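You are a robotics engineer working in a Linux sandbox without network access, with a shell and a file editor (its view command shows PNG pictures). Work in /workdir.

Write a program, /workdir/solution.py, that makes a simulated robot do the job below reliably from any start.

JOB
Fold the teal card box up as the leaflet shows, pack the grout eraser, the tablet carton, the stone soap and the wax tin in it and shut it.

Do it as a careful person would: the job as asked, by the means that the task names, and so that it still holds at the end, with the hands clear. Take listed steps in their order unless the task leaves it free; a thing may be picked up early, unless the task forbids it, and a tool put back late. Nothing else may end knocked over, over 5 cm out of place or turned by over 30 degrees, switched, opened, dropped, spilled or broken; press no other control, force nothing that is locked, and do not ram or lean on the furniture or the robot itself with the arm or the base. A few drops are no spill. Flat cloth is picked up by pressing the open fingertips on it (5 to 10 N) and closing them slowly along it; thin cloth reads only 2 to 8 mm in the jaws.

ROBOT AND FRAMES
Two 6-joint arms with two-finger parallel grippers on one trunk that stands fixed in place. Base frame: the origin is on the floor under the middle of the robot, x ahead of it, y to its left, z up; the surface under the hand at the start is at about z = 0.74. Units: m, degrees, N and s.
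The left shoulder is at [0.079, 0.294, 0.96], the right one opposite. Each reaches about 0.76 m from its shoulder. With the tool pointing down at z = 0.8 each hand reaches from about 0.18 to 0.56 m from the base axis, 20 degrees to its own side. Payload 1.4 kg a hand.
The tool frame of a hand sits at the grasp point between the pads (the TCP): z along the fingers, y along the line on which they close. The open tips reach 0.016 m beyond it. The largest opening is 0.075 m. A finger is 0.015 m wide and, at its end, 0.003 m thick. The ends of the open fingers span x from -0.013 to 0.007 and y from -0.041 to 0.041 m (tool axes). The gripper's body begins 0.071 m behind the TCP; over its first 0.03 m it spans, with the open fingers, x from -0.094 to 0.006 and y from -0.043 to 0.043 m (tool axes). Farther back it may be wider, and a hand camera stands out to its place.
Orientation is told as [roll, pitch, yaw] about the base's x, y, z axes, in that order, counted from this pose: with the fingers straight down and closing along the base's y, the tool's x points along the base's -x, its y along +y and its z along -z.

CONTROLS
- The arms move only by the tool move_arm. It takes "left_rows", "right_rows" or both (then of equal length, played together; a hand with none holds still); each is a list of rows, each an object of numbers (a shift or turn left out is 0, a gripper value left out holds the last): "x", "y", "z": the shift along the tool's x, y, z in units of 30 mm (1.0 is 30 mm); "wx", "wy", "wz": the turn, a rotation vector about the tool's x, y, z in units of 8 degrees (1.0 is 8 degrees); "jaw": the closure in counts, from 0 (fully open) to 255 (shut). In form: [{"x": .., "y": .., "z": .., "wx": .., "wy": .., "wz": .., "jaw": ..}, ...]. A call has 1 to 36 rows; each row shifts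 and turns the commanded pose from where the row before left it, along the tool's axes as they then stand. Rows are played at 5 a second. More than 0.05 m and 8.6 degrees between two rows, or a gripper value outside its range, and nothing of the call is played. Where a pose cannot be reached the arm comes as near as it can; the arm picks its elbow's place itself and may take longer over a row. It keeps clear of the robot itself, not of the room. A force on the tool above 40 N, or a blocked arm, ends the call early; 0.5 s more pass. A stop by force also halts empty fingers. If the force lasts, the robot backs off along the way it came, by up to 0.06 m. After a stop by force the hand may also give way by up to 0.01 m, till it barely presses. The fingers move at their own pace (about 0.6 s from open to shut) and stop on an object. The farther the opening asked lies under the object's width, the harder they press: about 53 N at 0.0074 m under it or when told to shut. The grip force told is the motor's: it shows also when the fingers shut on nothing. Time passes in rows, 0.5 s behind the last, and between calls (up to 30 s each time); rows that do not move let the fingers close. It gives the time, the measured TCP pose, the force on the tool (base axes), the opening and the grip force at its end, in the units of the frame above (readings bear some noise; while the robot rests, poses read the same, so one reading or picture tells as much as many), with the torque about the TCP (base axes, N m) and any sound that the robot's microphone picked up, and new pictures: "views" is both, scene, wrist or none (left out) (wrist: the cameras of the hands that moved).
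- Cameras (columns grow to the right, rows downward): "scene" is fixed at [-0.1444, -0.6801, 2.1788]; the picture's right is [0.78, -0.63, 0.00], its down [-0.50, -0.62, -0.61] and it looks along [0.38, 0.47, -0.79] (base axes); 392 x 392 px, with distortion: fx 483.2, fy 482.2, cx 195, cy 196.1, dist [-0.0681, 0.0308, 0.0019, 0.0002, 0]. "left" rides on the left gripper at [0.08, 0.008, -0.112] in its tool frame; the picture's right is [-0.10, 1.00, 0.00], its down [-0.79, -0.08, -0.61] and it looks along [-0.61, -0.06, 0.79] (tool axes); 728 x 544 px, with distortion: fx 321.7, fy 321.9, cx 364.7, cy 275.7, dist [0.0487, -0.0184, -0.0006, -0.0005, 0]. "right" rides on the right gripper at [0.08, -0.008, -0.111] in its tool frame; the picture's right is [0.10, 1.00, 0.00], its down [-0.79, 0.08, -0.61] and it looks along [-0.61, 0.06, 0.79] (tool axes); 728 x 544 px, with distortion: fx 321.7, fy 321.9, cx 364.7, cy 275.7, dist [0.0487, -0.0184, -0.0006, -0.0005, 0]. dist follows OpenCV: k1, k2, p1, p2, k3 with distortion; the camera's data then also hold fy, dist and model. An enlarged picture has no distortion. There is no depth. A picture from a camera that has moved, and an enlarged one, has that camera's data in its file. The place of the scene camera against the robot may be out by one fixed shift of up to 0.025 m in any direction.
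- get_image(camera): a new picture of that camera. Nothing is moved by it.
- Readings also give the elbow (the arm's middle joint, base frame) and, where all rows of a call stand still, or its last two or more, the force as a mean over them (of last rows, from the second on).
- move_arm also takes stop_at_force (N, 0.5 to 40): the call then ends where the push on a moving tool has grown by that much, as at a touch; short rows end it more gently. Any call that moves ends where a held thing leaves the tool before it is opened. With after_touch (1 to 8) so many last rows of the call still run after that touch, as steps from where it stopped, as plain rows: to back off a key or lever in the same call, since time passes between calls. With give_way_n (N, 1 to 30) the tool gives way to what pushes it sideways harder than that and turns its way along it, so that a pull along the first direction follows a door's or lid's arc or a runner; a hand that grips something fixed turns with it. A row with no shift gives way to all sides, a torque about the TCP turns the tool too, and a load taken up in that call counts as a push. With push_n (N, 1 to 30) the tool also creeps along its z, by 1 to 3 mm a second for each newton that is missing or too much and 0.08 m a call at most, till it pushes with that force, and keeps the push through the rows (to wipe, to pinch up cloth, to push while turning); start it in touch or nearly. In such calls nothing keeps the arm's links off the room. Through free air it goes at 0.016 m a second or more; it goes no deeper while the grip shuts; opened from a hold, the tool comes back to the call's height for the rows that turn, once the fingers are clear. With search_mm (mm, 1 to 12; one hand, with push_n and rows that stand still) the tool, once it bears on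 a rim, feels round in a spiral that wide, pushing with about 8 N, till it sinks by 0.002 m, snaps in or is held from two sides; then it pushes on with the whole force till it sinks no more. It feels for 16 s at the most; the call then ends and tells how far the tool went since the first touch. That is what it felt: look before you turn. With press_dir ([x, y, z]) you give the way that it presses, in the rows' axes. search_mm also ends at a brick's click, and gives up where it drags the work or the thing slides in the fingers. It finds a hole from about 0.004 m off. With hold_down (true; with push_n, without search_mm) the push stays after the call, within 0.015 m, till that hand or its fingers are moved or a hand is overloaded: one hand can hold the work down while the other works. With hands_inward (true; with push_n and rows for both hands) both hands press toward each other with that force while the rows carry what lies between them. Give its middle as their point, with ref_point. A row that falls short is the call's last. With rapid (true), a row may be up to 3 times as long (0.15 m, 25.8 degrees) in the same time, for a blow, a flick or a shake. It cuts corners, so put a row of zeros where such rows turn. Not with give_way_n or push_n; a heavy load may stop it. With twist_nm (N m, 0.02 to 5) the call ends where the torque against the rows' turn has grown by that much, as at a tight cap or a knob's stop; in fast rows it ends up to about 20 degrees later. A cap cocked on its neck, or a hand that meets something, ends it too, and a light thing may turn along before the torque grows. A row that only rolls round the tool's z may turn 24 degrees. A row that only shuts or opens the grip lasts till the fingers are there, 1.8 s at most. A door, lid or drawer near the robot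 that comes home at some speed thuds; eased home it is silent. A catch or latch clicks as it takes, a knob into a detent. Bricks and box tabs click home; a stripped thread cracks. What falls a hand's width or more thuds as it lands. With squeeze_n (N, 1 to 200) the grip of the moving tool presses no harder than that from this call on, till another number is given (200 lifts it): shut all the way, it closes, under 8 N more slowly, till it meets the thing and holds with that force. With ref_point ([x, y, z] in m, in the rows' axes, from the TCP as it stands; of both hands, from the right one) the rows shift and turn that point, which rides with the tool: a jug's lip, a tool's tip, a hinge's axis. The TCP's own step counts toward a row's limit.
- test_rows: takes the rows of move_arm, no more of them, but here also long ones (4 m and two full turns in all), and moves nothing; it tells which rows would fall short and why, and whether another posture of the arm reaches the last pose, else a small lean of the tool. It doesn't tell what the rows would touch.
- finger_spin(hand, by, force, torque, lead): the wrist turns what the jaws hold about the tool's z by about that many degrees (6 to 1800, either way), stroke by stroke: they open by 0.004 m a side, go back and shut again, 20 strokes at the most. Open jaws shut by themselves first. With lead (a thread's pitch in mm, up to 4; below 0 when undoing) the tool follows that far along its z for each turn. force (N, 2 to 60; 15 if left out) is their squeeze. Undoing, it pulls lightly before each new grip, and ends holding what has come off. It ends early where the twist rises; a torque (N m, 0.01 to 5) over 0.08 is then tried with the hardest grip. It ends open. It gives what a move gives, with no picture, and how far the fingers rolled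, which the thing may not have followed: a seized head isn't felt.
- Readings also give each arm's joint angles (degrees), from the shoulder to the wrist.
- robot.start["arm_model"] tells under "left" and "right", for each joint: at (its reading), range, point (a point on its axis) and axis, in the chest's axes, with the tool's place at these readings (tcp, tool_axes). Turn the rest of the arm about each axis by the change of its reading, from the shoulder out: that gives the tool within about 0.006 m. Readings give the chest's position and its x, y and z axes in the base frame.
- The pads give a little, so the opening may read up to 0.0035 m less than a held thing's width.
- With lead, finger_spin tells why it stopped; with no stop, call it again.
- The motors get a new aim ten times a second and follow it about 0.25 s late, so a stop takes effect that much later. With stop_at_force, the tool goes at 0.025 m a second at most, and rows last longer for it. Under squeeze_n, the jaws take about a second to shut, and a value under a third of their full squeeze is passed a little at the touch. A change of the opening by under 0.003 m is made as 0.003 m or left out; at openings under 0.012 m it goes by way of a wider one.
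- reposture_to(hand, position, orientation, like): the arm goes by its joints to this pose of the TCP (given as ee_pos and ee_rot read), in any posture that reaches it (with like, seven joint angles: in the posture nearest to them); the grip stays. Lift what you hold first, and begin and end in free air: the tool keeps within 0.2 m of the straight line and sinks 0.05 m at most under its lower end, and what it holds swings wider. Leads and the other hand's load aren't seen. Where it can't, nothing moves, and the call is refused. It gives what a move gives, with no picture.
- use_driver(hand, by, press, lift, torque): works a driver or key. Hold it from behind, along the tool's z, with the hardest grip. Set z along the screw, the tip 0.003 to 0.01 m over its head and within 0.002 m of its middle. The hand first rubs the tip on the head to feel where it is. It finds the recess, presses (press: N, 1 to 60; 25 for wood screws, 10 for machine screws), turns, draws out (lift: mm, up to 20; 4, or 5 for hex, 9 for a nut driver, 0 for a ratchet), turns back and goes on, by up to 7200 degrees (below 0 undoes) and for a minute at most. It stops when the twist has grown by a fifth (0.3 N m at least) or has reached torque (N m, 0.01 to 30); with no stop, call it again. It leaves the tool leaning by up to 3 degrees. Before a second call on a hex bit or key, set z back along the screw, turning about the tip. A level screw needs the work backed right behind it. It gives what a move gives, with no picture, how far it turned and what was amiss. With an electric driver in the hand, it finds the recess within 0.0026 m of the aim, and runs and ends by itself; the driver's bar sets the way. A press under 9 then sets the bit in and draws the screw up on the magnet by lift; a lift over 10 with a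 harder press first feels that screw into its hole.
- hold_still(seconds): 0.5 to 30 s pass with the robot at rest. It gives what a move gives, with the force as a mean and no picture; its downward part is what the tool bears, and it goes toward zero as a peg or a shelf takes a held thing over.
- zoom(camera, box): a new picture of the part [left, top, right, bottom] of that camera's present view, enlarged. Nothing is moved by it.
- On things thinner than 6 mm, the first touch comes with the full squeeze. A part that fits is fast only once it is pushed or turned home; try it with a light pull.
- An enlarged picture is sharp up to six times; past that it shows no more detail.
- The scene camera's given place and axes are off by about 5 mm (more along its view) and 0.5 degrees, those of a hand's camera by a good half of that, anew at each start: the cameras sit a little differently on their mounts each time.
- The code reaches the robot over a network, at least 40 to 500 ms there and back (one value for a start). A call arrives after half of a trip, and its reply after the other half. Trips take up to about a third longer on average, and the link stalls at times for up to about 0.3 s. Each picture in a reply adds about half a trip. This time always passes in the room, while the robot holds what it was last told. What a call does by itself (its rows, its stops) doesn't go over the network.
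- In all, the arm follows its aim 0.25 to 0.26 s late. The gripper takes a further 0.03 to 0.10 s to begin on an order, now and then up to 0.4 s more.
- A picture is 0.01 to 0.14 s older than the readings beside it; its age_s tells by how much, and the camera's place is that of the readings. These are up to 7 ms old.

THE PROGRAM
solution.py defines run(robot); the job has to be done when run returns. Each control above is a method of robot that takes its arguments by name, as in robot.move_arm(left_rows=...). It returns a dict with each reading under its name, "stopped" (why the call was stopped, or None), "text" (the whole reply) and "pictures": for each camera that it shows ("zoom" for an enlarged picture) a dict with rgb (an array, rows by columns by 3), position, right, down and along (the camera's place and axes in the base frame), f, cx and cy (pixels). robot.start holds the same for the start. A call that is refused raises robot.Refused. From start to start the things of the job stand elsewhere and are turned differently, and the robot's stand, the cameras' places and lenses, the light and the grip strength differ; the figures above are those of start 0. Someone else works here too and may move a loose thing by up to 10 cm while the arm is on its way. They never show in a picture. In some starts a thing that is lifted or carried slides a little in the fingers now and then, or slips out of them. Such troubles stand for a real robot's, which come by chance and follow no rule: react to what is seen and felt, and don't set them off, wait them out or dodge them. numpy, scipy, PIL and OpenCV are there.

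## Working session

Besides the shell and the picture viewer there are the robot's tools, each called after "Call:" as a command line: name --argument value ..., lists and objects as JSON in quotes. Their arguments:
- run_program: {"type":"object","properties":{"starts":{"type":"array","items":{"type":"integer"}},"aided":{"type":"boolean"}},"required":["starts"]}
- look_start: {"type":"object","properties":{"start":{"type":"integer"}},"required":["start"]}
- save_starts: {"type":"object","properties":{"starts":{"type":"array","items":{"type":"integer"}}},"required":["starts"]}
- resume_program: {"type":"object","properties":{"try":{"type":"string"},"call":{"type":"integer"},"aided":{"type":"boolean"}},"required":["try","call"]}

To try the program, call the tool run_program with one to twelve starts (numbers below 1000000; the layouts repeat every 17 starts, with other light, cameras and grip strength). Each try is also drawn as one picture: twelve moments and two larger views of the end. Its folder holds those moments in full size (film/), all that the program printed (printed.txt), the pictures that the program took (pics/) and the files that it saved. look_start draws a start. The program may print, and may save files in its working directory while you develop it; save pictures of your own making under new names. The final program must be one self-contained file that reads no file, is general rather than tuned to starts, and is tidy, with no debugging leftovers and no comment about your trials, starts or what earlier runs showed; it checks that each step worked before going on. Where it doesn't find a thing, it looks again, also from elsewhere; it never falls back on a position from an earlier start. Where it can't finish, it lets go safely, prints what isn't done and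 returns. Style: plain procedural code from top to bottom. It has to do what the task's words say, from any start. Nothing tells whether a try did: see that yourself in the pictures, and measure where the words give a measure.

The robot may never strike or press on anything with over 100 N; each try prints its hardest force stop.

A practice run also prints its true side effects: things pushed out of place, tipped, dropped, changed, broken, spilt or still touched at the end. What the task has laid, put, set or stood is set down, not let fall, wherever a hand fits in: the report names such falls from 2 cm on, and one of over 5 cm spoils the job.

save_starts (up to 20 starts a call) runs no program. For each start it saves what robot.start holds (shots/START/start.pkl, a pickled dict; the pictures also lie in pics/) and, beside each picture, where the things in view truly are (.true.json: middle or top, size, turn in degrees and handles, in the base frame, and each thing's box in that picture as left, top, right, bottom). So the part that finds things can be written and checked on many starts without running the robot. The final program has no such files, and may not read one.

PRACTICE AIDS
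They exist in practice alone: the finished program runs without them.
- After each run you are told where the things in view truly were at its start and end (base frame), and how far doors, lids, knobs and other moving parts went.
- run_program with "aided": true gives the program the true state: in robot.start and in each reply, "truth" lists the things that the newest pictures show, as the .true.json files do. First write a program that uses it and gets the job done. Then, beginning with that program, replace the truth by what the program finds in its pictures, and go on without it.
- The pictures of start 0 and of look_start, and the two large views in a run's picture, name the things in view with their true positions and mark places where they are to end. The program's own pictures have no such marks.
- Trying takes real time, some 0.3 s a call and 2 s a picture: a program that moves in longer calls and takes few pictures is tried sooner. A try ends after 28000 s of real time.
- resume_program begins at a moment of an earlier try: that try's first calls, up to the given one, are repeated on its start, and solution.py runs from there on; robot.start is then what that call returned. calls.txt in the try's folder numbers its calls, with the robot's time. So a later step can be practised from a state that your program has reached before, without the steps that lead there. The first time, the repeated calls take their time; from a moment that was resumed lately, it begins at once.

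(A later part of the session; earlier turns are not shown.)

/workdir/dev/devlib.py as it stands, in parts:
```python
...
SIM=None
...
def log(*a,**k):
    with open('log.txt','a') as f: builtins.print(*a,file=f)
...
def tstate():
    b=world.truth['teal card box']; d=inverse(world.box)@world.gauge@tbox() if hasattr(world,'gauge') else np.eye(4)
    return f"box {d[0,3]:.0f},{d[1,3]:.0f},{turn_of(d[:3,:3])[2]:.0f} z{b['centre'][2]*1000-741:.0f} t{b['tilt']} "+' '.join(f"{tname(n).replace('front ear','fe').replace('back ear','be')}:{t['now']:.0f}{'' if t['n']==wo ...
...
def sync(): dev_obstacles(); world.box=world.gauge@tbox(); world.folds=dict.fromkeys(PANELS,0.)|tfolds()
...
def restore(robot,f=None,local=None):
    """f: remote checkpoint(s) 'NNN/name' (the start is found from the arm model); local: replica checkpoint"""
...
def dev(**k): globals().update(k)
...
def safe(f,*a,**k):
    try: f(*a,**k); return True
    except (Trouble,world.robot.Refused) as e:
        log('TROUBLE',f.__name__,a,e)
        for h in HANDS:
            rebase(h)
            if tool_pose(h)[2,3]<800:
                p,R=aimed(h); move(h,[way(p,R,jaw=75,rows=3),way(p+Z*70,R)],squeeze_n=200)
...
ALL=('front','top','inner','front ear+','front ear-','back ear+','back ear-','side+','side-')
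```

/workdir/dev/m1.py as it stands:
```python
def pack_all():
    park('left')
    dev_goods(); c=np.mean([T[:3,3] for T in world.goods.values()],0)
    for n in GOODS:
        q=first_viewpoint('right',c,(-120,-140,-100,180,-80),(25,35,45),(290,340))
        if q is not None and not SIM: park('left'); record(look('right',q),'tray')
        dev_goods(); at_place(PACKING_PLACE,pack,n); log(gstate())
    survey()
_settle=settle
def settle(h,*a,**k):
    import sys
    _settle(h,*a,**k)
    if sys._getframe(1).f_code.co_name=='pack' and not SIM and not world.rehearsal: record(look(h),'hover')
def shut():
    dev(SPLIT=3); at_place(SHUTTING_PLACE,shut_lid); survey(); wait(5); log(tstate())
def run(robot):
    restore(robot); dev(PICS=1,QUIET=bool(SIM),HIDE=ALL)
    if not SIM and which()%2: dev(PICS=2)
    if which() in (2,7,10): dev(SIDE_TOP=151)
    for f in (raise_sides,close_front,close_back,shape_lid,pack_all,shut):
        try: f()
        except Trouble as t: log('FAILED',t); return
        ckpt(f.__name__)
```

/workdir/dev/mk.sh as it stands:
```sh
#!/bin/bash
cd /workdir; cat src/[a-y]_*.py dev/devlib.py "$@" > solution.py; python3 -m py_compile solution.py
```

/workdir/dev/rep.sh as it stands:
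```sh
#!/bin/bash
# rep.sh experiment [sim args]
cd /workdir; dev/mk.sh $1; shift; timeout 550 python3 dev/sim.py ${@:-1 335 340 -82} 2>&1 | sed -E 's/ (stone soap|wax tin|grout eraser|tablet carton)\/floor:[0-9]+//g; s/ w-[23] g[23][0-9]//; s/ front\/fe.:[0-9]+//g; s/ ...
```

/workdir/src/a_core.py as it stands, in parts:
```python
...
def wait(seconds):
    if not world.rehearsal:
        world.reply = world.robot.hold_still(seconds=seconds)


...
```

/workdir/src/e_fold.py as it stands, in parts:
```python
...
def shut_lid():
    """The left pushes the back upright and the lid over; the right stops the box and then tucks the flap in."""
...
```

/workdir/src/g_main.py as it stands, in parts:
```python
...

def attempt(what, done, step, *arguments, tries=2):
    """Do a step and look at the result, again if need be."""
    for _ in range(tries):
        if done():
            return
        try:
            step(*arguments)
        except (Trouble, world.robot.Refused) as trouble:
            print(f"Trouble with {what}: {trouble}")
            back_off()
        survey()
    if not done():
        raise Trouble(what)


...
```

```bash
cd /workdir; cat > dev/n8.py <<'E'
def run(robot):
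    restore(robot,local='pack_all'); dev(SPLIT=1,HIDE=('front','top','inner','front ear+','front ear-'),VIEW=dict(eye=(1,-.3,.35),at=(0,10,50),span=330))
    log(tstate()); shut_lid(); log(tstate())
E
W=260 dev/rep.sh dev/n8.py 1
```

```text
box 0,0,0 back:36 be-:88 wing-:91 side-:90 flap:92 be+:88 wing+:91 side+:90
109 shut_lid r [0 -85 38] e[-1 -1 -2] r[0 0 0] F[-2 -4 4] | box 0,0,0 back:36 be-:88 wing-:91 side-:90 flap:92 be+:88 wing+:91 side+:90 |
110 shut_lid r [0 -70 38] e[1 7 7] r[1 -1 0] F[-2 -5 5] | box -0,6,0 back:36 be-:88 wing-:91 side-:90 flap:92 be+:88 wing+:91 side+:90 | r.f+/front:18
112 shut_lid l [0 238 74] e[0 -1 -1] r[0 0 0] F[2 1 2] | box -0,6,0 back:36 be-:88 wing-:91 side-:90 flap:92 be+:88 wing+:91 side+:90 | r.f+/front:1
113 shut_lid l [0 193 74] e[0 -1 0] r[0 0 0] F[2 0 -3] | box -0,6,0 back:36 be-:88 wing-:91 side-:90 flap:92 be+:88 wing+:91 side+:90 | 
114 shut_lid l [0 131 108] e[-1 -4 2] r[-1 0 0] F[2 1 -3] | box -0,6,0 back:55 be-:88 wing-:91 side-:90 lid:14 flap:92 be+:88 wing+:91 side+:90 | r.f+/front:1 l.f-/lid:1 l.f+/lid:2
115 shut_lid l [0 113 85] e[-1 -3 0] r[-1 0 0] F[1 3 3] | box -0,5,0 back:60 be-:88 wing-:91 side-:90 lid:15 flap:92 be+:88 wing+:91 side+:90 | l.f+/lid:6 r.f+/front:3
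116 shut_lid l [0 98 70] e[0 -2 0] r[0 0 0] F[2 4 5] | box -0,5,0 back:66 be-:88 wing-:91 side-:90 lid:15 flap:92 be+:88 wing+:91 side+:90 | l.f+/lid:9 r.f+/front:6
117 shut_lid l [0 77 76] e[0 -1 -4] r[0 0 -1] F[3 3 -3] | box -0,5,0 back:81 be-:89 wing-:91 side-:90 lid:18 flap:92 be+:89 wing+:91 side+:90 | l.f+/lid:7 r.f+/front:6
118 shut_lid l [0 56 75] e[0 1 -5] r[1 0 0] F[3 6 -2] | box -0,5,0 z1 t1 back:91 be-:90 wing-:91 side-:90 lid:32 flap:92 be+:90 wing+:91 side+:90 | l.f+/lid:6 r.f+/front:5 back/be+:2 back/be-:2
119 shut_lid l [0 48 71] e[1 4 -6] r[2 -1 -1] F[2 7 3] | box -0,3,0 back:91 be-:90 wing-:91 side-:90 lid:48 flap:92 be+:90 wing+:91 side+:90 | l.f+/lid:7 r.f+/front:6 back/be+:3 back/be-:3 l.f-/lid:7
120 shut_lid l [0 41 64] e[0 4 -5] r[2 0 0] F[2 5 3] | box -0,3,0 back:91 be-:90 wing-:91 side-:90 lid:67 flap:92 be+:90 wing+:91 side+:90 | l.f-/lid:15 r.f+/front:14 back/be+:6 back/be-:6
121 shut_lid l [0 38 57] e[1 5 0] r[1 0 0] F[0 5 10] | box 0,2,0 back:91 be-:90 wing-:91 side-:90 lid:72 flap:92 be+:90 wing+:91 side+:90 | l.f-/lid:18 r.f+/front:8 back/be+:4 back/be-:4 top/flap:3
122 shut_lid r [0 -90 38] e[1 -1 -1] r[0 0 0] F[2 4 -5] | box 0,0,0 back:90 be-:90 wing-:91 side-:90 lid:72 flap:91 be+:90 wing+:91 side+:90 | l.f-/lid:17 r.f+/front:8 top/flap:2 back/be+:3 back/be-:4
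123 shut_lid r [0 -85 57] e[1 2 3] r[0 0 0] F[0 -1 -1] | box 1,-1,-0 back:91 be-:90 wing-:91 side-:90 lid:72 flap:91 be+:90 wing+:91 side+:90 | l.f-/lid:17 top/flap:2 back/be+:3 back/be-:3
124 shut_lid r [0 -55 57] e[0 -2 -1] r[0 0 0] F[-1 -8 4] | box 1,-3,-0 back:87 be-:89 wing-:91 side-:90 lid:78 flap:100 be+:89 wing+:91 side+:90 | l.f-/lid:23 top/flap:2 back/be+:2 back/be-:2 r.f+/flap:4
125 shut_lid l [0 37 54] e[2 0 1] r[0 0 0] F[0 3 10] | box 1,-3,-0 back:90 be-:90 wing-:91 side-:90 lid:77 flap:100 be+:90 wing+:91 side+:90 | l.f-/lid:14 r.f+/flap:3
126 shut_lid r [0 -85 60] e[1 -1 -1] r[0 0 0] F[2 5 -5] | box 1,-3,-0 back:90 be-:90 wing-:91 side-:90 lid:79 flap:95 be+:90 wing+:91 side+:90 | l.f-/lid:20 r.f+/flap:3 inner/flap:2
127 shut_lid r [0 -85 100] e[2 1 3] r[0 0 0] F[0 0 -2] | box 1,-4,-0 back:90 be-:90 wing-:91 side-:90 lid:79 flap:95 be+:90 wing+:91 side+:90 | l.f-/lid:19 inner/flap:2
128 shut_lid r [0 -35 95] e[-1 1 1] r[0 0 0] F[-2 -5 4] | box 1,-4,-0 back:90 be-:90 wing-:91 side-:90 lid:79 flap:95 be+:90 wing+:91 side+:90 | l.f-/lid:19 inner/flap:2
129 shut_lid r [0 -35 48] e[-3 -6 -6] r[-1 1 0] F[0 -2 9] | box 1,-4,-0 back:88 be-:89 wing-:91 side-:90 lid:96 flap:89 be+:89 wing+:91 side+:90 | l.f-/lid:18 inner/flap:1 back/be+:1 back/be-:1 r.f-/lid:28 floor/flap:23 wing+/be+:3 wing-/be-:2
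130 lift_off l [0 37 54] e[1 1 -1] r[1 0 0] F[-1 -1 -4] | box 1,-4,-0 back:88 be-:89 wing-:91 side-:90 lid:96 flap:89 be+:89 wing+:91 side+:90 | l.f-/lid:8 r.f-/lid:9 floor/flap:7 wing+/be+:2 wing-/be-:2
131 lift_off l [0 37 120] e[3 0 3] r[1 -1 0] F[0 0 -2] | box 1,-3,-0 back:88 be-:89 wing-:91 side-:90 lid:96 flap:89 be+:89 wing+:91 side+:90 | r.f-/lid:9 floor/flap:5 wing+/be+:2 wing-/be-:2
134 lift_off r [0 -35 48] e[-3 -3 -4] r[0 0 0] F[0 -1 2] | box 1,-2,-0 back:88 be-:89 wing-:91 side-:90 lid:95 flap:92 be+:89 wing+:91 side+:90 | r.f-/lid:9 floor/flap:5 wing+/be+:3 wing-/be-:2
135 lift_off r [0 -35 120] e[-1 2 3] r[0 0 0] F[-1 0 -1] | box 1,-4,-0 back:53 be-:88 wing-:91 side-:90 lid:57 flap:92 be+:88 wing+:91 side+:90 | r.f-/lid:3 wing+/be+:2 wing-/be-:2
box 1,-4,-0 back:53 be-:88 wing-:91 side-:90 lid:57 flap:92 be+:88 wing+:91 side+:90
 sim 346 s real 13 s
```

```bash
cd /workdir; cat > dev/n8.py <<'E'
import os
def run(robot):
    restore(robot,local='pack_all'); dev(SPLIT=1,QUIET=not os.environ.get('V'),HIDE=ALL,VIEW=dict(eye=(1,-.3,.35),at=(0,10,50),span=330))
    L=['side-','side+','fe-','fe+','be-','be+','front','top','inner','back','lid','flap','wing-','wing+']
    for k,v in eval(os.environ['SET']).items(): SIM.S.rest[L.index(k)]=v
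    wait(2); sync(); log(tstate()); safe(shut_lid); wait(5); log(tstate())
E
for s in "{'wing-':82,'wing+':82,'flap':75}" "{'wing-':82,'wing+':82,'flap':91}" "{'wing-':75,'wing+':75,'flap':70}" "{'wing-':91,'wing+':91,'flap':70}" "{'wing-':84,'wing+':84,'flap':80,'lid':85}"; do SET=$s W=260 dev/rep.sh dev/n8.py 1; done
```

```text
box 0,0,0 back:36 wing-:82 flap:75 wing+:82
box -3,-66,-1 back:50 wing-:82 lid:25 flap:75 wing+:82
 sim 353 s real 10 s
box 0,0,0 back:36 wing-:82 flap:91 wing+:82
box -1,-66,-2 back:51 wing-:82 lid:25 flap:91 wing+:82
 sim 353 s real 10 s
box 0,0,0 back:36 wing-:75 flap:70 wing+:75
box -4,-80,-2 back:37 wing-:75 lid:38 flap:70 wing+:75
 sim 353 s real 10 s
box 0,0,0 back:36 wing-:91 flap:70 wing+:91
box 2,-12,0 back:72 wing-:91 lid:61 flap:75 wing+:91
 sim 353 s real 15 s
box 0,0,0 back:37 wing-:84 lid:26 flap:80 wing+:84
box 4,36,1 back:51 wing-:84 lid:46 flap:67 wing+:84
 sim 354 s real 12 s
```

```bash
cd /workdir; sed -i 's/def attempt(what, done, step, \*arguments, tries=2)/def attempt(what, done, step, *arguments, tries=2)/' src/g_main.py; W=170 dev/rep.sh dev/m1.py 8 | tail -30; dev/mk.sh dev/m1.py
```

```text
  SURVEY [456. 250.] 0 box 47,118,-2  t 11.3 n 4
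  SURVEY [328. 299.] -37 box -128,48,-37  t 21.4 n 7
  SURVEY [426. 237.] -33 box 115,9,4  t 29.1 n 10
  SURVEY [342. 344.] -70 box -128,45,-38  t 38.8 n 13
  SURVEY [337. 354.] -72 box -11,-1,-1 side+:15 t 50.5 n 20
  SURVEY [350. 351.] -72 box 7,11,-1 side+:83 t 82.5 n 25
  SURVEY [365. 315.] -86 box -0,0,-0 side+:83 t 91.0 n 30
  SURVEY [365. 311.] -86 box 4,-1,0 side-:17 side+:83 t 103.1 n 37
  SURVEY [373. 315.] -85 box -3,8,1 side-:83 side+:83 t 135.1 n 42
CKPT raise_sides 42 t 135.1 real 20
  SURVEY [399. 250.] -10 box -1,-0,-0 side-:83 side+:83 t 145.8 n 47
   NEAR {} 32
   NEAR {} 33
  SURVEY [438. 289.] -43 box 32,45,-33 side-:83 fe+:81 side+:83 t 223.7 n 62
  SURVEY [398. 250.] -10 box -2,-0,-0 side-:83 fe+:81 side+:83 t 234.2 n 67
   NEAR {} 34
  SURVEY [388. 294.] -30 box -18,42,-20 side-:83 fe+:83 side+:83 t 309.3 n 82
FAILED the front ears
 sim 309 s real 39 s
```

Call:
run_program --starts '[0,2,3,6,7,8,10,13]' --aided true

```text
start 0: the program ran to its end; ended at 323 s after 134 calls; force stops 0; side effects: none; picture: runs/039_start0/film.png
truly, at the start (base frame, m): teal card box middle [0.411, 0.209, 0.741], turned -112.0 degrees; grout eraser middle [0.47, -0.054, 0.753], turned -101.0 degrees; teal card box inside top [0.413, 0.208, 0.743], turned -112.0 degrees; tablet carton middle [0.381, -0.138, 0.753], turned -101.0 degrees; stone soap middle [0.451, -0.152, 0.753], turned -101.0 degrees; wax tin middle [0.399, -0.04, 0.753], turned 169.0 degrees; teal card box front wall middle [0.329, 0.242, 0.741], turned to -0.0 degrees (shut 90.0, open 0.0); teal card box wall top middle [0.305, 0.252, 0.741], turned to -0.0 degrees (shut 90.0, open 0.0); teal card box right front ear middle [0.285, 0.142, 0.741], turned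 to -0.0 degrees (shut 90.0, open 0.0); teal card box right side middle [0.37, 0.108, 0.741], turned to 0.0 degrees (shut 90.0, open 0.0); teal card box inner wall middle [0.281, 0.262, 0.741], turned to -0.0 degrees (shut 90.0, open 0.0); grey goods tray middle [0.425, -0.096, 0.746], turned 169.0 degrees; teal card box back wall middle [0.494, 0.175, 0.741], turned to -0.0 degrees (shut 90.0, open 0.0); teal card box left front ear middle [0.368, 0.344, 0.741], turned to -0.0 degrees (shut 90.0, open 0.0); teal card box left side middle [0.453, 0.31, 0.741], turned to 0.0 degrees (shut 90.0, open 0.0); teal card box right back ear middle [0.452, 0.074, 0.741], turned to 0.0 degrees (shut 90.0, open 0.0)
truly, at the end (base frame, m): teal card box middle [0.371, 0.142, 0.742], turned -8.0 degrees; grout eraser middle [0.469, -0.054, 0.753], turned -100.0 degrees; teal card box inside top [0.371, 0.144, 0.743], turned -8.0 degrees; tablet carton middle [0.381, -0.139, 0.753], turned -100.0 degrees; stone soap middle [0.452, -0.153, 0.753], turned -100.0 degrees; wax tin middle [0.399, -0.041, 0.753], turned 170.0 degrees; teal card box left back ear middle [0.291, 0.243, 0.764], turned to -12.4 degrees (shut 90.0, open 0.0); teal card box back wall middle [0.383, 0.231, 0.742], turned to 0.1 degrees (shut 90.0, open 0.0); teal card box left side middle [0.284, 0.155, 0.764], turned to 87.8 degrees (shut 90.0, open 0.0); teal card box left lid wing middle [0.298, 0.33, 0.742], turned to 0.7 degrees (shut 90.0, open 0.0); teal card box lid middle [0.395, 0.314, 0.742], turned to -0.1 degrees (shut 90.0, open 0.0); teal card box right back ear middle [0.475, 0.216, 0.764], turned to -12.9 degrees (shut 90.0, open 0.0); teal card box left front ear middle [0.304, 0.089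, 0.765], turned to 92.4 degrees (shut 90.0, open 0.0); teal card box lid flap middle [0.406, 0.393, 0.742], turned to 0.1 degrees (shut 90.0, open 0.0); teal card box right side middle [0.457, 0.13, 0.764], turned to 88.2 degrees (shut 90.0, open 0.0); teal card box right lid wing middle [0.493, 0.303, 0.742], turned to 0.1 degrees (shut 90.0, open 0.0)
truly, parts that move: teal card box front wall turns from 90 (shut) to 0 (open) degrees: -0 at the start, -0.8 to 90.7 on the way, 48.7 at the end; teal card box wall top turns from 90 (shut) to 0 (open) degrees: -0 at the start, -0.2 to 51 on the way, 22.7 at the end; teal card box right front ear turns from 90 (shut) to 0 (open) degrees: -0 at the start, -26.8 to 154.6 on the way, 92.6 at the end; teal card box right side turns from 90 (shut) to 0 (open) degrees: 0 at the start, 0 to 147.4 on the way, 88.2 at the end; teal card box inner wall turns from 90 (shut) to 0 (open) degrees: -0 at the start, -3.9 to 9.9 on the way, 1.4 at the end; teal card box back wall turns from 90 (shut) to 0 (open) degrees: -0 at the start, -0.4 to 4.4 on the way, 0.1 at the end; teal card box left front ear turns from 90 (shut) to 0 (open) degrees: -0 at the start, -25.9 to 156.2 on the way, 92.4 at the end; teal card box left side turns from 90 (shut) to 0 (open) degrees: 0 at the start, 0 to 147.1 on the way, 87.8 at the end

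start 2: the program ran to its end; ended at 351 s after 149 calls; force stops 0; side effects: none; picture: runs/039_start2/film.png
truly, at the start (base frame, m): teal card box middle [0.368, 0.155, 0.741], turned -112.0 degrees; grout eraser middle [0.494, -0.237, 0.753], turned 136.0 degrees; teal card box inside top [0.369, 0.155, 0.743], turned -112.0 degrees; tablet carton middle [0.472, -0.116, 0.753], turned 136.0 degrees; stone soap middle [0.422, -0.167, 0.753], turned 136.0 degrees; wax tin middle [0.544, -0.185, 0.753], turned 46.0 degrees; teal card box right front ear middle [0.242, 0.088, 0.741], turned to -0.0 degrees (shut 90.0, open 0.0); grey goods tray middle [0.483, -0.176, 0.746], turned 46.0 degrees; teal card box right side middle [0.328, 0.054, 0.741], turned to 0.0 degrees (shut 90.0, open 0.0); teal card box front wall middle [0.285, 0.188, 0.741], turned to -0.0 degrees (shut 90.0, open 0.0); teal card box wall top middle [0.261, 0.198, 0.741], turned to -0.0 degrees (shut 90.0, open 0.0); teal card box right back ear middle [0.41, 0.022, 0.741], turned to 0.0 degrees (shut 90.0, open 0.0); teal card box inner wall middle [0.237, 0.207, 0.741], turned to -0.0 degrees (shut 90.0, open 0.0); teal card box right lid wing middle [0.495, -0.001, 0.741], turned to 0.0 degrees (shut 90.0, open 0.0); teal card box back wall middle [0.451, 0.123, 0.741], turned to -0.0 degrees (shut 90.0, open 0.0); teal card box left front ear middle [0.323, 0.291, 0.741], turned to -0.0 degrees (shut 90.0, open 0.0)
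truly, at the end (base frame, m): teal card box middle [0.371, 0.147, 0.741], turned -8.0 degrees; grout eraser middle [0.494, -0.237, 0.753], turned 136.0 degrees; teal card box inside top [0.371, 0.149, 0.743], turned -8.0 degrees; tablet carton middle [0.472, -0.116, 0.753], turned 136.0 degrees; stone soap middle [0.422, -0.167, 0.753], turned 136.0 degrees; wax tin middle [0.544, -0.185, 0.753], turned 46.0 degrees; teal card box left back ear middle [0.288, 0.247, 0.764], turned to -19.9 degrees (shut 90.0, open 0.0); teal card box back wall middle [0.383, 0.236, 0.742], turned to 0.1 degrees (shut 90.0, open 0.0); teal card box left side middle [0.285, 0.159, 0.764], turned to 89.7 degrees (shut 90.0, open 0.0); teal card box left lid wing middle [0.297, 0.335, 0.742], turned to 0.4 degrees (shut 90.0, open 0.0); teal card box lid middle [0.394, 0.319, 0.742], turned to -0.1 degrees (shut 90.0, open 0.0); teal card box right back ear middle [0.477, 0.221, 0.764], turned to -18.7 degrees (shut 90.0, open 0.0); teal card box left front ear middle [0.305, 0.094, 0.764], turned to 92.3 degrees (shut 90.0, open 0.0); teal card box lid flap middle [0.405, 0.398, 0.742], turned to 0.2 degrees (shut 90.0, open 0.0); teal card box right side middle [0.457, 0.136, 0.764], turned to 90.1 degrees (shut 90.0, open 0.0); teal card box right lid wing middle [0.493, 0.308, 0.742], turned to 0.2 degrees (shut 90.0, open 0.0)
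truly, parts that move: teal card box right front ear turns from 90 (shut) to 0 (open) degrees: -0 at the start, -37.2 to 152.9 on the way, 91.6 at the end; teal card box right side turns from 90 (shut) to 0 (open) degrees: 0 at the start, 0 to 150.5 on the way, 90.1 at the end; teal card box front wall turns from 90 (shut) to 0 (open) degrees: -0 at the start, -1.4 to 90.7 on the way, 45.6 at the end; teal card box wall top turns from 90 (shut) to 0 (open) degrees: -0 at the start, -0.2 to 51.1 on the way, 22.6 at the end; teal card box right back ear turns from 90 (shut) to 0 (open) degrees: 0 at the start, -37.8 to 0.3 on the way, -18.7 at the end; teal card box inner wall turns from 90 (shut) to 0 (open) degrees: -0 at the start, -1 to 9.7 on the way, 1.4 at the end; teal card box right lid wing turns from 90 (shut) to 0 (open) degrees: 0 at the start, 0 to 0.2 on the way, 0.2 at the end; teal card box back wall turns from 90 (shut) to 0 (open) degrees: -0 at the start, -0.5 to 4.4 on the way, 0.1 at the end

start 3: the program ran to its end; ended at 322 s after 156 calls; force stops 2, the hardest at 40 N; side effects: none; picture: runs/039_start3/film.png
truly, at the start (base frame, m): teal card box middle [0.356, 0.309, 0.741], turned -6.0 degrees; grout eraser middle [0.328, 0.017, 0.753], turned 31.0 degrees; teal card box inside top [0.356, 0.31, 0.743], turned -6.0 degrees; tablet carton middle [0.45, 0.008, 0.753], turned 31.0 degrees; stone soap middle [0.413, 0.069, 0.753], turned 31.0 degrees; wax tin middle [0.365, -0.044, 0.753], turned -59.0 degrees; grey goods tray middle [0.389, 0.012, 0.746], turned -59.0 degrees; teal card box left side middle [0.248, 0.319, 0.741], turned to 0.0 degrees (shut 90.0, open 0.0); teal card box left front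 ear middle [0.239, 0.228, 0.741], turned to -0.0 degrees (shut 90.0, open 0.0); teal card box front wall middle [0.348, 0.22, 0.741], turned to -0.0 degrees (shut 90.0, open 0.0); teal card box wall top middle [0.345, 0.194, 0.741], turned to -0.0 degrees (shut 90.0, open 0.0); teal card box left back ear middle [0.256, 0.408, 0.741], turned to 0.0 degrees (shut 90.0, open 0.0); teal card box inner wall middle [0.343, 0.169, 0.741], turned to 0.0 degrees (shut 90.0, open 0.0); teal card box back wall middle [0.365, 0.398, 0.741], turned to -0.0 degrees (shut 90.0, open 0.0); teal card box right side middle [0.465, 0.298, 0.741], turned to 0.0 degrees (shut 90.0, open 0.0); teal card box right front ear middle [0.456, 0.207, 0.741], turned to -0.0 degrees (shut 90.0, open 0.0)
truly, at the end (base frame, m): teal card box middle [0.382, 0.319, 0.741], turned -85.0 degrees; grout eraser middle [0.328, 0.017, 0.753], turned 31.0 degrees; teal card box inside top [0.384, 0.319, 0.743], turned -85.0 degrees; tablet carton middle [0.45, 0.008, 0.753], turned 31.0 degrees; stone soap middle [0.413, 0.069, 0.753], turned 31.0 degrees; wax tin middle [0.365, -0.044, 0.753], turned -59.0 degrees; teal card box right side middle [0.389, 0.232, 0.764], turned to 87.1 degrees (shut 90.0, open 0.0); teal card box right front ear middle [0.299, 0.218, 0.764], turned to -12.5 degrees (shut 90.0, open 0.0); teal card box right back ear middle [0.477, 0.233, 0.764], turned to -12.9 degrees (shut 90.0, open 0.0); teal card box front wall middle [0.293, 0.312, 0.742], turned to 0.4 degrees (shut 90.0, open 0.0); teal card box back wall middle [0.471, 0.327, 0.742], turned to 0.2 degrees (shut 90.0, open 0.0); teal card box left side middle [0.375, 0.406, 0.764], turned to 88.0 degrees (shut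 90.0, open 0.0); teal card box wall top middle [0.267, 0.31, 0.742], turned to 0.3 degrees (shut 90.0, open 0.0); teal card box inner wall middle [0.242, 0.308, 0.742], turned to 0.0 degrees (shut 90.0, open 0.0); teal card box left back ear middle [0.462, 0.419, 0.764], turned to -12.9 degrees (shut 90.0, open 0.0); teal card box left front ear middle [0.284, 0.405, 0.764], turned to -12.5 degrees (shut 90.0, open 0.0)
truly, parts that move: teal card box left side turns from 90 (shut) to 0 (open) degrees: 0 at the start, 0 to 147.3 on the way, 88 at the end; teal card box left front ear turns from 90 (shut) to 0 (open) degrees: -0 at the start, -26.6 to 0.3 on the way, -12.5 at the end; teal card box front wall turns from 90 (shut) to 0 (open) degrees: -0 at the start, -0.1 to 0.6 on the way, 0.4 at the end; teal card box wall top turns from 90 (shut) to 0 (open) degrees: -0 at the start, -0 to 0.5 on the way, 0.3 at the end; teal card box left back ear turns from 90 (shut) to 0 (open) degrees: 0 at the start, -27.1 to 0.5 on the way, -12.9 at the end; teal card box inner wall turns from 90 (shut) to 0 (open) degrees: 0 at the start, 0 to 0 on the way, 0 at the end; teal card box back wall turns from 90 (shut) to 0 (open) degrees: -0 at the start, -0.4 to 0.2 on the way, 0.2 at the end; teal card box right side turns from 90 (shut) to 0 (open) degrees: 0 at the start, 0 to 147.4 on the way, 87.1 at the end

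start 6: the program ran to its end; ended at 410 s after 159 calls; force stops 1, the hardest at 40 N; side effects: none; picture: runs/039_start6/film.png
truly, at the start (base frame, m): teal card box middle [0.367, -0.004, 0.741], turned -111.0 degrees; grout eraser middle [0.466, -0.254, 0.753], turned -9.0 degrees; teal card box inside top [0.369, -0.005, 0.743], turned -111.0 degrees; tablet carton middle [0.553, -0.34, 0.753], turned -9.0 degrees; stone soap middle [0.565, -0.269, 0.753], turned -9.0 degrees; wax tin middle [0.455, -0.325, 0.753], turned -99.0 degrees; teal card box wall top middle [0.26, 0.038, 0.741], turned to -0.0 degrees (shut 90.0, open 0.0); teal card box front wall middle [0.284, 0.028, 0.741], turned to -0.0 degrees (shut 90.0, open 0.0); teal card box inner wall middle [0.237, 0.047, 0.741], turned to 0.0 degrees (shut 90.0, open 0.0); teal card box right front ear middle [0.242, -0.072, 0.741], turned to -0.0 degrees (shut 90.0, open 0.0); teal card box left front ear middle [0.322, 0.131, 0.741], turned to -0.0 degrees (shut 90.0, open 0.0); teal card box right side middle [0.328, -0.106, 0.741], turned to 0.0 degrees (shut 90.0, open 0.0); teal card box left side middle [0.407, 0.097, 0.741], turned to 0.0 degrees (shut 90.0, open 0.0); teal card box back wall middle [0.451, -0.037, 0.741], turned to -0.0 degrees (shut 90.0, open 0.0); grey goods tray middle [0.51, -0.297, 0.746], turned -99.0 degrees; teal card box right back ear middle [0.41, -0.138, 0.741], turned to 0.0 degrees (shut 90.0, open 0.0)
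truly, at the end (base frame, m): teal card box middle [0.366, 0.144, 0.741], turned -8.0 degrees; grout eraser middle [0.466, -0.254, 0.753], turned -9.0 degrees; teal card box inside top [0.366, 0.146, 0.743], turned -8.0 degrees; tablet carton middle [0.553, -0.34, 0.753], turned -9.0 degrees; stone soap middle [0.565, -0.269, 0.753], turned -9.0 degrees; wax tin middle [0.455, -0.325, 0.753], turned -99.0 degrees; teal card box left back ear middle [0.287, 0.244, 0.764], turned to -11.6 degrees (shut 90.0, open 0.0); teal card box back wall middle [0.378, 0.233, 0.742], turned to 0.1 degrees (shut 90.0, open 0.0); teal card box left side middle [0.28, 0.156, 0.764], turned to 88.7 degrees (shut 90.0, open 0.0); teal card box lid middle [0.39, 0.316, 0.742], turned to -0.1 degrees (shut 90.0, open 0.0); teal card box left lid wing middle [0.292, 0.332, 0.742], turned to 0.5 degrees (shut 90.0, open 0.0); teal card box right back ear middle [0.47, 0.219, 0.764], turned to -13.7 degrees (shut 90.0, open 0.0); teal card box wall top middle [0.357, 0.081, 0.787], turned to 79.6 degrees (shut 90.0, open 0.0); teal card box left front ear middle [0.3, 0.089, 0.765], turned to 89.6 degrees (shut 90.0, open 0.0); teal card box inner wall middle [0.358, 0.085, 0.766], turned to 99.4 degrees (shut 90.0, open 0.0); teal card box right side middle [0.452, 0.132, 0.764], turned to 88.6 degrees (shut 90.0, open 0.0)
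truly, parts that move: teal card box wall top turns from 90 (shut) to 0 (open) degrees: -0 at the start, -0.2 to 93.6 on the way, 79.6 at the end; teal card box front wall turns from 90 (shut) to 0 (open) degrees: -0 at the start, -1.1 to 90.7 on the way, 89.4 at the end; teal card box inner wall turns from 90 (shut) to 0 (open) degrees: 0 at the start, 0 to 107 on the way, 99.4 at the end; teal card box right front ear turns from 90 (shut) to 0 (open) degrees: -0 at the start, -27.8 to 151.2 on the way, 89.6 at the end; teal card box left front ear turns from 90 (shut) to 0 (open) degrees: -0 at the start, -24.7 to 156.1 on the way, 89.6 at the end; teal card box right side turns from 90 (shut) to 0 (open) degrees: 0 at the start, 0 to 148.2 on the way, 88.6 at the end; teal card box left side turns from 90 (shut) to 0 (open) degrees: 0 at the start, -0.1 to 146.7 on the way, 88.7 at the end; teal card box back wall turns from 90 (shut) to 0 (open) degrees: -0 at the start, -0.4 to 4.3 on the way, 0.1 at the end

start 7: the program ran to its end; ended at 352 s after 156 calls; force stops 0; side effects: none; picture: runs/039_start7/film.png
truly, at the start (base frame, m): teal card box middle [0.403, 0.191, 0.741], turned -11.0 degrees; grout eraser middle [0.405, -0.084, 0.753], turned 36.0 degrees; teal card box inside top [0.403, 0.192, 0.743], turned -11.0 degrees; tablet carton middle [0.528, -0.084, 0.753], turned 36.0 degrees; stone soap middle [0.486, -0.026, 0.753], turned 36.0 degrees; wax tin middle [0.447, -0.142, 0.753], turned -54.0 degrees; teal card box left front ear middle [0.279, 0.121, 0.741], turned to -0.0 degrees (shut 90.0, open 0.0); teal card box front wall middle [0.386, 0.103, 0.741], turned to -0.0 degrees (shut 90.0, open 0.0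); teal card box wall top middle [0.381, 0.078, 0.741], turned to -0.0 degrees (shut 90.0, open 0.0); teal card box left side middle [0.296, 0.211, 0.741], turned to 0.0 degrees (shut 90.0, open 0.0); teal card box inner wall middle [0.377, 0.053, 0.741], turned to 0.0 degrees (shut 90.0, open 0.0); teal card box left back ear middle [0.313, 0.298, 0.741], turned to 0.0 degrees (shut 90.0, open 0.0); teal card box right front ear middle [0.493, 0.08, 0.741], turned to -0.0 degrees (shut 90.0, open 0.0); teal card box back wall middle [0.42, 0.278, 0.741], turned to -0.0 degrees (shut 90.0, open 0.0); teal card box right side middle [0.51, 0.17, 0.741], turned to 0.0 degrees (shut 90.0, open 0.0); teal card box right back ear middle [0.527, 0.257, 0.741], turned to 0.0 degrees (shut 90.0, open 0.0)
truly, at the end (base frame, m): teal card box middle [0.374, 0.246, 0.742], turned -20.0 degrees; grout eraser middle [0.405, -0.084, 0.753], turned 36.0 degrees; teal card box inside top [0.374, 0.248, 0.743], turned -20.0 degrees; tablet carton middle [0.528, -0.084, 0.753], turned 36.0 degrees; stone soap middle [0.486, -0.026, 0.753], turned 36.0 degrees; wax tin middle [0.447, -0.142, 0.753], turned -54.0 degrees; teal card box right front ear middle [0.406, 0.167, 0.765], turned to 89.4 degrees (shut 90.0, open 0.0); teal card box left side middle [0.292, 0.276, 0.764], turned to 89.8 degrees (shut 90.0, open 0.0); teal card box front wall middle [0.343, 0.162, 0.742], turned to -0.3 degrees (shut 90.0, open 0.0); teal card box left front ear middle [0.252, 0.195, 0.764], turned to -20.4 degrees (shut 90.0, open 0.0); teal card box right side middle [0.455, 0.217, 0.764], turned to 89.4 degrees (shut 90.0, open 0.0); teal card box wall top middle [0.334, 0.138, 0.742],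 turned to 0.1 degrees (shut 90.0, open 0.0); teal card box inner wall middle [0.325, 0.114, 0.741], turned to 0.1 degrees (shut 90.0, open 0.0); teal card box left back ear middle [0.314, 0.361, 0.764], turned to -20.6 degrees (shut 90.0, open 0.0); teal card box back wall middle [0.404, 0.33, 0.742], turned to -0.1 degrees (shut 90.0, open 0.0); teal card box right back ear middle [0.494, 0.295, 0.764], turned to -22.4 degrees (shut 90.0, open 0.0)
truly, parts that move: teal card box left front ear turns from 90 (shut) to 0 (open) degrees: -0 at the start, -39.4 to 0.2 on the way, -20.4 at the end; teal card box front wall turns from 90 (shut) to 0 (open) degrees: -0 at the start, -0.9 to 0.4 on the way, -0.3 at the end; teal card box wall top turns from 90 (shut) to 0 (open) degrees: -0 at the start, -0.2 to 0.3 on the way, 0.1 at the end; teal card box left side turns from 90 (shut) to 0 (open) degrees: 0 at the start, 0 to 150.9 on the way, 89.8 at the end; teal card box inner wall turns from 90 (shut) to 0 (open) degrees: 0 at the start, 0 to 0.4 on the way, 0.1 at the end; teal card box left back ear turns from 90 (shut) to 0 (open) degrees: 0 at the start, -40 to 0.6 on the way, -20.6 at the end; teal card box right front ear turns from 90 (shut) to 0 (open) degrees: -0 at the start, -42.6 to 152.9 on the way, 89.4 at the end; teal card box back wall turns from 90 (shut) to 0 (open) degrees: -0 at the start, -0.2 to 0.2 on the way, -0.1 at the end

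start 8: the program ran to its end; ended at 379 s after 158 calls; force stops 1, the hardest at 40 N; side effects: none; picture: runs/039_start8/film.png
truly, at the start (base frame, m): teal card box middle [0.413, 0.131, 0.741], turned 2.0 degrees; grout eraser middle [0.466, -0.206, 0.753], turned -40.0 degrees; teal card box inside top [0.413, 0.133, 0.743], turned 2.0 degrees; tablet carton middle [0.497, -0.325, 0.753], turned -40.0 degrees; stone soap middle [0.543, -0.27, 0.753], turned -40.0 degrees; wax tin middle [0.42, -0.261, 0.753], turned -130.0 degrees; teal card box left front ear middle [0.307, 0.036, 0.741], turned to -0.0 degrees (shut 90.0, open 0.0); teal card box left side middle [0.304, 0.128, 0.741], turned to 0.0 degrees (shut 90.0, open 0.0); teal card box front wall middle [0.416, 0.042, 0.741], turned to -0.0 degrees (shut 90.0, open 0.0); teal card box wall top middle [0.416, 0.016, 0.741], turned to -0.0 degrees (shut 90.0, open 0.0); teal card box inner wall middle [0.417, -0.01, 0.741], turned to 0.0 degrees (shut 90.0, open 0.0); grey goods tray middle [0.481, -0.266, 0.746], turned -130.0 degrees; teal card box left back ear middle [0.301, 0.216, 0.741], turned to 0.0 degrees (shut 90.0, open 0.0); teal card box back wall middle [0.41, 0.22, 0.741], turned to -0.0 degrees (shut 90.0, open 0.0); teal card box right front ear middle [0.525, 0.042, 0.741], turned to -0.0 degrees (shut 90.0, open 0.0); teal card box left lid wing middle [0.309, 0.304, 0.741], turned to 0.0 degrees (shut 90.0, open 0.0)
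truly, at the end (base frame, m): teal card box middle [0.371, 0.143, 0.741], turned -9.0 degrees; grout eraser middle [0.466, -0.206, 0.753], turned -40.0 degrees; teal card box inside top [0.371, 0.145, 0.743], turned -9.0 degrees; tablet carton middle [0.497, -0.325, 0.753], turned -40.0 degrees; stone soap middle [0.543, -0.27, 0.753], turned -40.0 degrees; wax tin middle [0.42, -0.261, 0.753], turned -130.0 degrees; teal card box left back ear middle [0.293, 0.245, 0.764], turned to -12.9 degrees (shut 90.0, open 0.0); teal card box back wall middle [0.385, 0.231, 0.742], turned to 0.1 degrees (shut 90.0, open 0.0); teal card box left side middle [0.285, 0.157, 0.764], turned to 88.1 degrees (shut 90.0, open 0.0); teal card box left lid wing middle [0.301, 0.333, 0.742], turned to 0.4 degrees (shut 90.0, open 0.0); teal card box lid middle [0.398, 0.314, 0.742], turned to -0.1 degrees (shut 90.0, open 0.0); teal card box right back ear middle [0.477, 0.216, 0.764], turned to -13.3 degrees (shut 90.0, open 0.0); teal card box left front ear middle [0.303, 0.092, 0.765], turned to 93.3 degrees (shut 90.0, open 0.0); teal card box lid flap middle [0.411, 0.393, 0.742], turned to 0.3 degrees (shut 90.0, open 0.0); teal card box right side middle [0.457, 0.13, 0.764], turned to 88.5 degrees (shut 90.0, open 0.0); teal card box right lid wing middle [0.496, 0.302, 0.742], turned to 0.3 degrees (shut 90.0, open 0.0)
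truly, parts that move: teal card box left front ear turns from 90 (shut) to 0 (open) degrees: -0 at the start, -27.5 to 155.8 on the way, 93.3 at the end; teal card box left side turns from 90 (shut) to 0 (open) degrees: 0 at the start, 0 to 147.6 on the way, 88.1 at the end; teal card box front wall turns from 90 (shut) to 0 (open) degrees: -0 at the start, -0.8 to 90.7 on the way, 46.7 at the end; teal card box wall top turns from 90 (shut) to 0 (open) degrees: -0 at the start, -0.2 to 51.8 on the way, 23.2 at the end; teal card box inner wall turns from 90 (shut) to 0 (open) degrees: 0 at the start, 0 to 9.7 on the way, 1.4 at the end; teal card box left back ear turns from 90 (shut) to 0 (open) degrees: 0 at the start, -27.8 to 0.4 on the way, -12.9 at the end; teal card box back wall turns from 90 (shut) to 0 (open) degrees: -0 at the start, -0.5 to 4.7 on the way, 0.1 at the end; teal card box right front ear turns from 90 (shut) to 0 (open) degrees: -0 at the start, -27.7 to 154.6 on the way, 92.6 at the end

start 10: the program ran to its end; ended at 331 s after 139 calls; force stops 0; side effects: none; picture: runs/039_start10/film.png
truly, at the start (base frame, m): teal card box middle [0.511, 0.164, 0.741], turned -72.0 degrees; grout eraser middle [0.542, -0.214, 0.753], turned 136.0 degrees; teal card box inside top [0.512, 0.164, 0.743], turned -72.0 degrees; tablet carton middle [0.519, -0.093, 0.753], turned 136.0 degrees; stone soap middle [0.47, -0.145, 0.753], turned 136.0 degrees; wax tin middle [0.591, -0.162, 0.753], turned 46.0 degrees; teal card box inner wall middle [0.377, 0.119, 0.741], turned to 0.0 degrees (shut 90.0, open 0.0); teal card box wall top middle [0.402, 0.127, 0.741], turned to -0.0 degrees (shut 90.0, open 0.0);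 teal card box front wall middle [0.426, 0.135, 0.741], turned to -0.0 degrees (shut 90.0, open 0.0); teal card box right front ear middle [0.458, 0.031, 0.741], turned to -0.0 degrees (shut 90.0, open 0.0); teal card box left front ear middle [0.389, 0.238, 0.741], turned to -0.0 degrees (shut 90.0, open 0.0); teal card box right side middle [0.545, 0.06, 0.741], turned to 0.0 degrees (shut 90.0, open 0.0); teal card box left side middle [0.476, 0.267, 0.741], turned to 0.0 degrees (shut 90.0, open 0.0); teal card box back wall middle [0.596, 0.192, 0.741], turned to -0.0 degrees (shut 90.0, open 0.0); teal card box right back ear middle [0.629, 0.088, 0.741], turned to 0.0 degrees (shut 90.0, open 0.0); teal card box left back ear middle [0.56, 0.295, 0.741], turned to 0.0 degrees (shut 90.0, open 0.0)
truly, at the end (base frame, m): teal card box middle [0.379, 0.14, 0.741], turned -9.0 degrees; grout eraser middle [0.542, -0.214, 0.753], turned 136.0 degrees; teal card box inside top [0.38, 0.142, 0.743], turned -9.0 degrees; tablet carton middle [0.519, -0.093, 0.753], turned 136.0 degrees; stone soap middle [0.47, -0.145, 0.753], turned 136.0 degrees; wax tin middle [0.591, -0.162, 0.753], turned 46.0 degrees; teal card box left back ear middle [0.3, 0.242, 0.764], turned to -19.6 degrees (shut 90.0, open 0.0); teal card box back wall middle [0.394, 0.228, 0.742], turned to 0.0 degrees (shut 90.0, open 0.0); teal card box left side middle [0.294, 0.154, 0.764], turned to 90.2 degrees (shut 90.0, open 0.0); teal card box left lid wing middle [0.311, 0.33, 0.742], turned to 0.3 degrees (shut 90.0, open 0.0); teal card box lid middle [0.408, 0.311, 0.742], turned to -0.1 degrees (shut 90.0, open 0.0); teal card box right back ear middle [0.487, 0.211, 0.764], turned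 to -20.5 degrees (shut 90.0, open 0.0); teal card box left front ear middle [0.312, 0.086, 0.764], turned to 87.4 degrees (shut 90.0, open 0.0); teal card box lid flap middle [0.42, 0.39, 0.742], turned to 0.1 degrees (shut 90.0, open 0.0); teal card box right side middle [0.464, 0.126, 0.764], turned to 90.4 degrees (shut 90.0, open 0.0); teal card box right lid wing middle [0.505, 0.298, 0.742], turned to 0.2 degrees (shut 90.0, open 0.0)
truly, parts that move: teal card box inner wall turns from 90 (shut) to 0 (open) degrees: 0 at the start, 0 to 109.8 on the way, 56.9 at the end; teal card box wall top turns from 90 (shut) to 0 (open) degrees: -0 at the start, -0.1 to 96.9 on the way, 45.3 at the end; teal card box front wall turns from 90 (shut) to 0 (open) degrees: -0 at the start, -1.3 to 90.8 on the way, 14.4 at the end; teal card box right front ear turns from 90 (shut) to 0 (open) degrees: -0 at the start, -39.4 to 152.3 on the way, 90.6 at the end; teal card box left front ear turns from 90 (shut) to 0 (open) degrees: -0 at the start, -37.7 to 156.4 on the way, 87.4 at the end; teal card box right side turns from 90 (shut) to 0 (open) degrees: 0 at the start, 0 to 150.9 on the way, 90.4 at the end; teal card box left side turns from 90 (shut) to 0 (open) degrees: 0 at the start, 0 to 150.5 on the way, 90.2 at the end; teal card box back wall turns from 90 (shut) to 0 (open) degrees: -0 at the start, -0.4 to 4.3 on the way, 0 at the end

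start 13: the program ran to its end; ended at 557 s after 257 calls; force stops 0; side effects: none; picture: runs/039_start13/film.png
truly, at the start (base frame, m): teal card box middle [0.477, 0.055, 0.741], turned 54.0 degrees; grout eraser middle [0.534, -0.337, 0.753], turned 142.0 degrees; teal card box inside top [0.476, 0.056, 0.743], turned 54.0 degrees; tablet carton middle [0.499, -0.219, 0.753], turned 142.0 degrees; stone soap middle [0.455, -0.276, 0.753], turned 142.0 degrees; wax tin middle [0.578, -0.28, 0.753], turned 52.0 degrees; teal card box left lid wing middle [0.276, 0.077, 0.741], turned to 0.0 degrees (shut 90.0, open 0.0); teal card box left back ear middle [0.341, 0.018, 0.741], turned to 0.0 degrees (shut 90.0, open 0.0); teal card box lid middle [0.336, 0.156, 0.741], turned to -0.0 degrees (shut 90.0, open 0.0); teal card box back wall middle [0.405, 0.107, 0.741], turned to -0.0 degrees (shut 90.0, open 0.0); teal card box lid flap middle [0.272, 0.202, 0.741], turned to 0.0 degrees (shut 90.0, open 0.0); teal card box left side middle [0.413, -0.034, 0.741], turned to 0.0 degrees (shut 90.0, open 0.0); grey goods tray middle [0.516, -0.278, 0.746], turned 52.0 degrees; teal card box right lid wing middle [0.392, 0.238, 0.741], turned to 0.0 degrees (shut 90.0, open 0.0); teal card box right back ear middle [0.469, 0.195, 0.741], turned to 0.0 degrees (shut 90.0, open 0.0); teal card box left front ear middle [0.488, -0.087, 0.741], turned to -0.0 degrees (shut 90.0, open 0.0)
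truly, at the end (base frame, m): teal card box middle [0.374, 0.142, 0.741], turned -8.0 degrees; grout eraser middle [0.534, -0.337, 0.753], turned 142.0 degrees; teal card box inside top [0.374, 0.144, 0.743], turned -8.0 degrees; tablet carton middle [0.499, -0.219, 0.753], turned 142.0 degrees; stone soap middle [0.455, -0.276, 0.753], turned 142.0 degrees; wax tin middle [0.578, -0.28, 0.753], turned 52.0 degrees; teal card box wall top middle [0.366, 0.079, 0.787], turned to 79.5 degrees (shut 90.0, open 0.0); teal card box inner wall middle [0.366, 0.083, 0.766], turned to 99.4 degrees (shut 90.0, open 0.0); teal card box front wall middle [0.365, 0.076, 0.764], turned to 89.4 degrees (shut 90.0, open 0.0); teal card box left side middle [0.288, 0.154, 0.764], turned to 88.8 degrees (shut 90.0, open 0.0); teal card box right side middle [0.46, 0.13, 0.764], turned to 88.8 degrees (shut 90.0, open 0.0); teal card box left back ear middle [0.294, 0.242, 0.764], turned to -12.5 degrees (shut 90.0, open 0.0); teal card box back wall middle [0.386, 0.231, 0.742], turned to 0.1 degrees (shut 90.0, open 0.0); teal card box right back ear middle [0.477, 0.217, 0.764], turned to -11.5 degrees (shut 90.0, open 0.0); teal card box lid middle [0.398, 0.314, 0.742], turned to -0.1 degrees (shut 90.0, open 0.0); teal card box left lid wing middle [0.3, 0.33, 0.742], turned to 0.5 degrees (shut 90.0, open 0.0)
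truly, parts that move: teal card box left lid wing turns from 90 (shut) to 0 (open) degrees: 0 at the start, 0 to 0.5 on the way, 0.5 at the end; teal card box left back ear turns from 90 (shut) to 0 (open) degrees: 0 at the start, -27.2 to 0.4 on the way, -12.5 at the end; teal card box lid turns from 90 (shut) to 0 (open) degrees: -0 at the start, -0.4 to 4.1 on the way, -0.1 at the end; teal card box back wall turns from 90 (shut) to 0 (open) degrees: -0 at the start, -0.5 to 4.9 on the way, 0.1 at the end; teal card box lid flap turns from 90 (shut) to 0 (open) degrees: 0 at the start, 0 to 0.2 on the way, 0.2 at the end; teal card box left side turns from 90 (shut) to 0 (open) degrees: 0 at the start, 0 to 147.3 on the way, 88.8 at the end; teal card box right lid wing turns from 90 (shut) to 0 (open) degrees: 0 at the start, 0 to 0.4 on the way, 0.3 at the end; teal card box right back ear turns from 90 (shut) to 0 (open) degrees: 0 at the start, -25 to 0.4 on the way, -11.5 at the end
```

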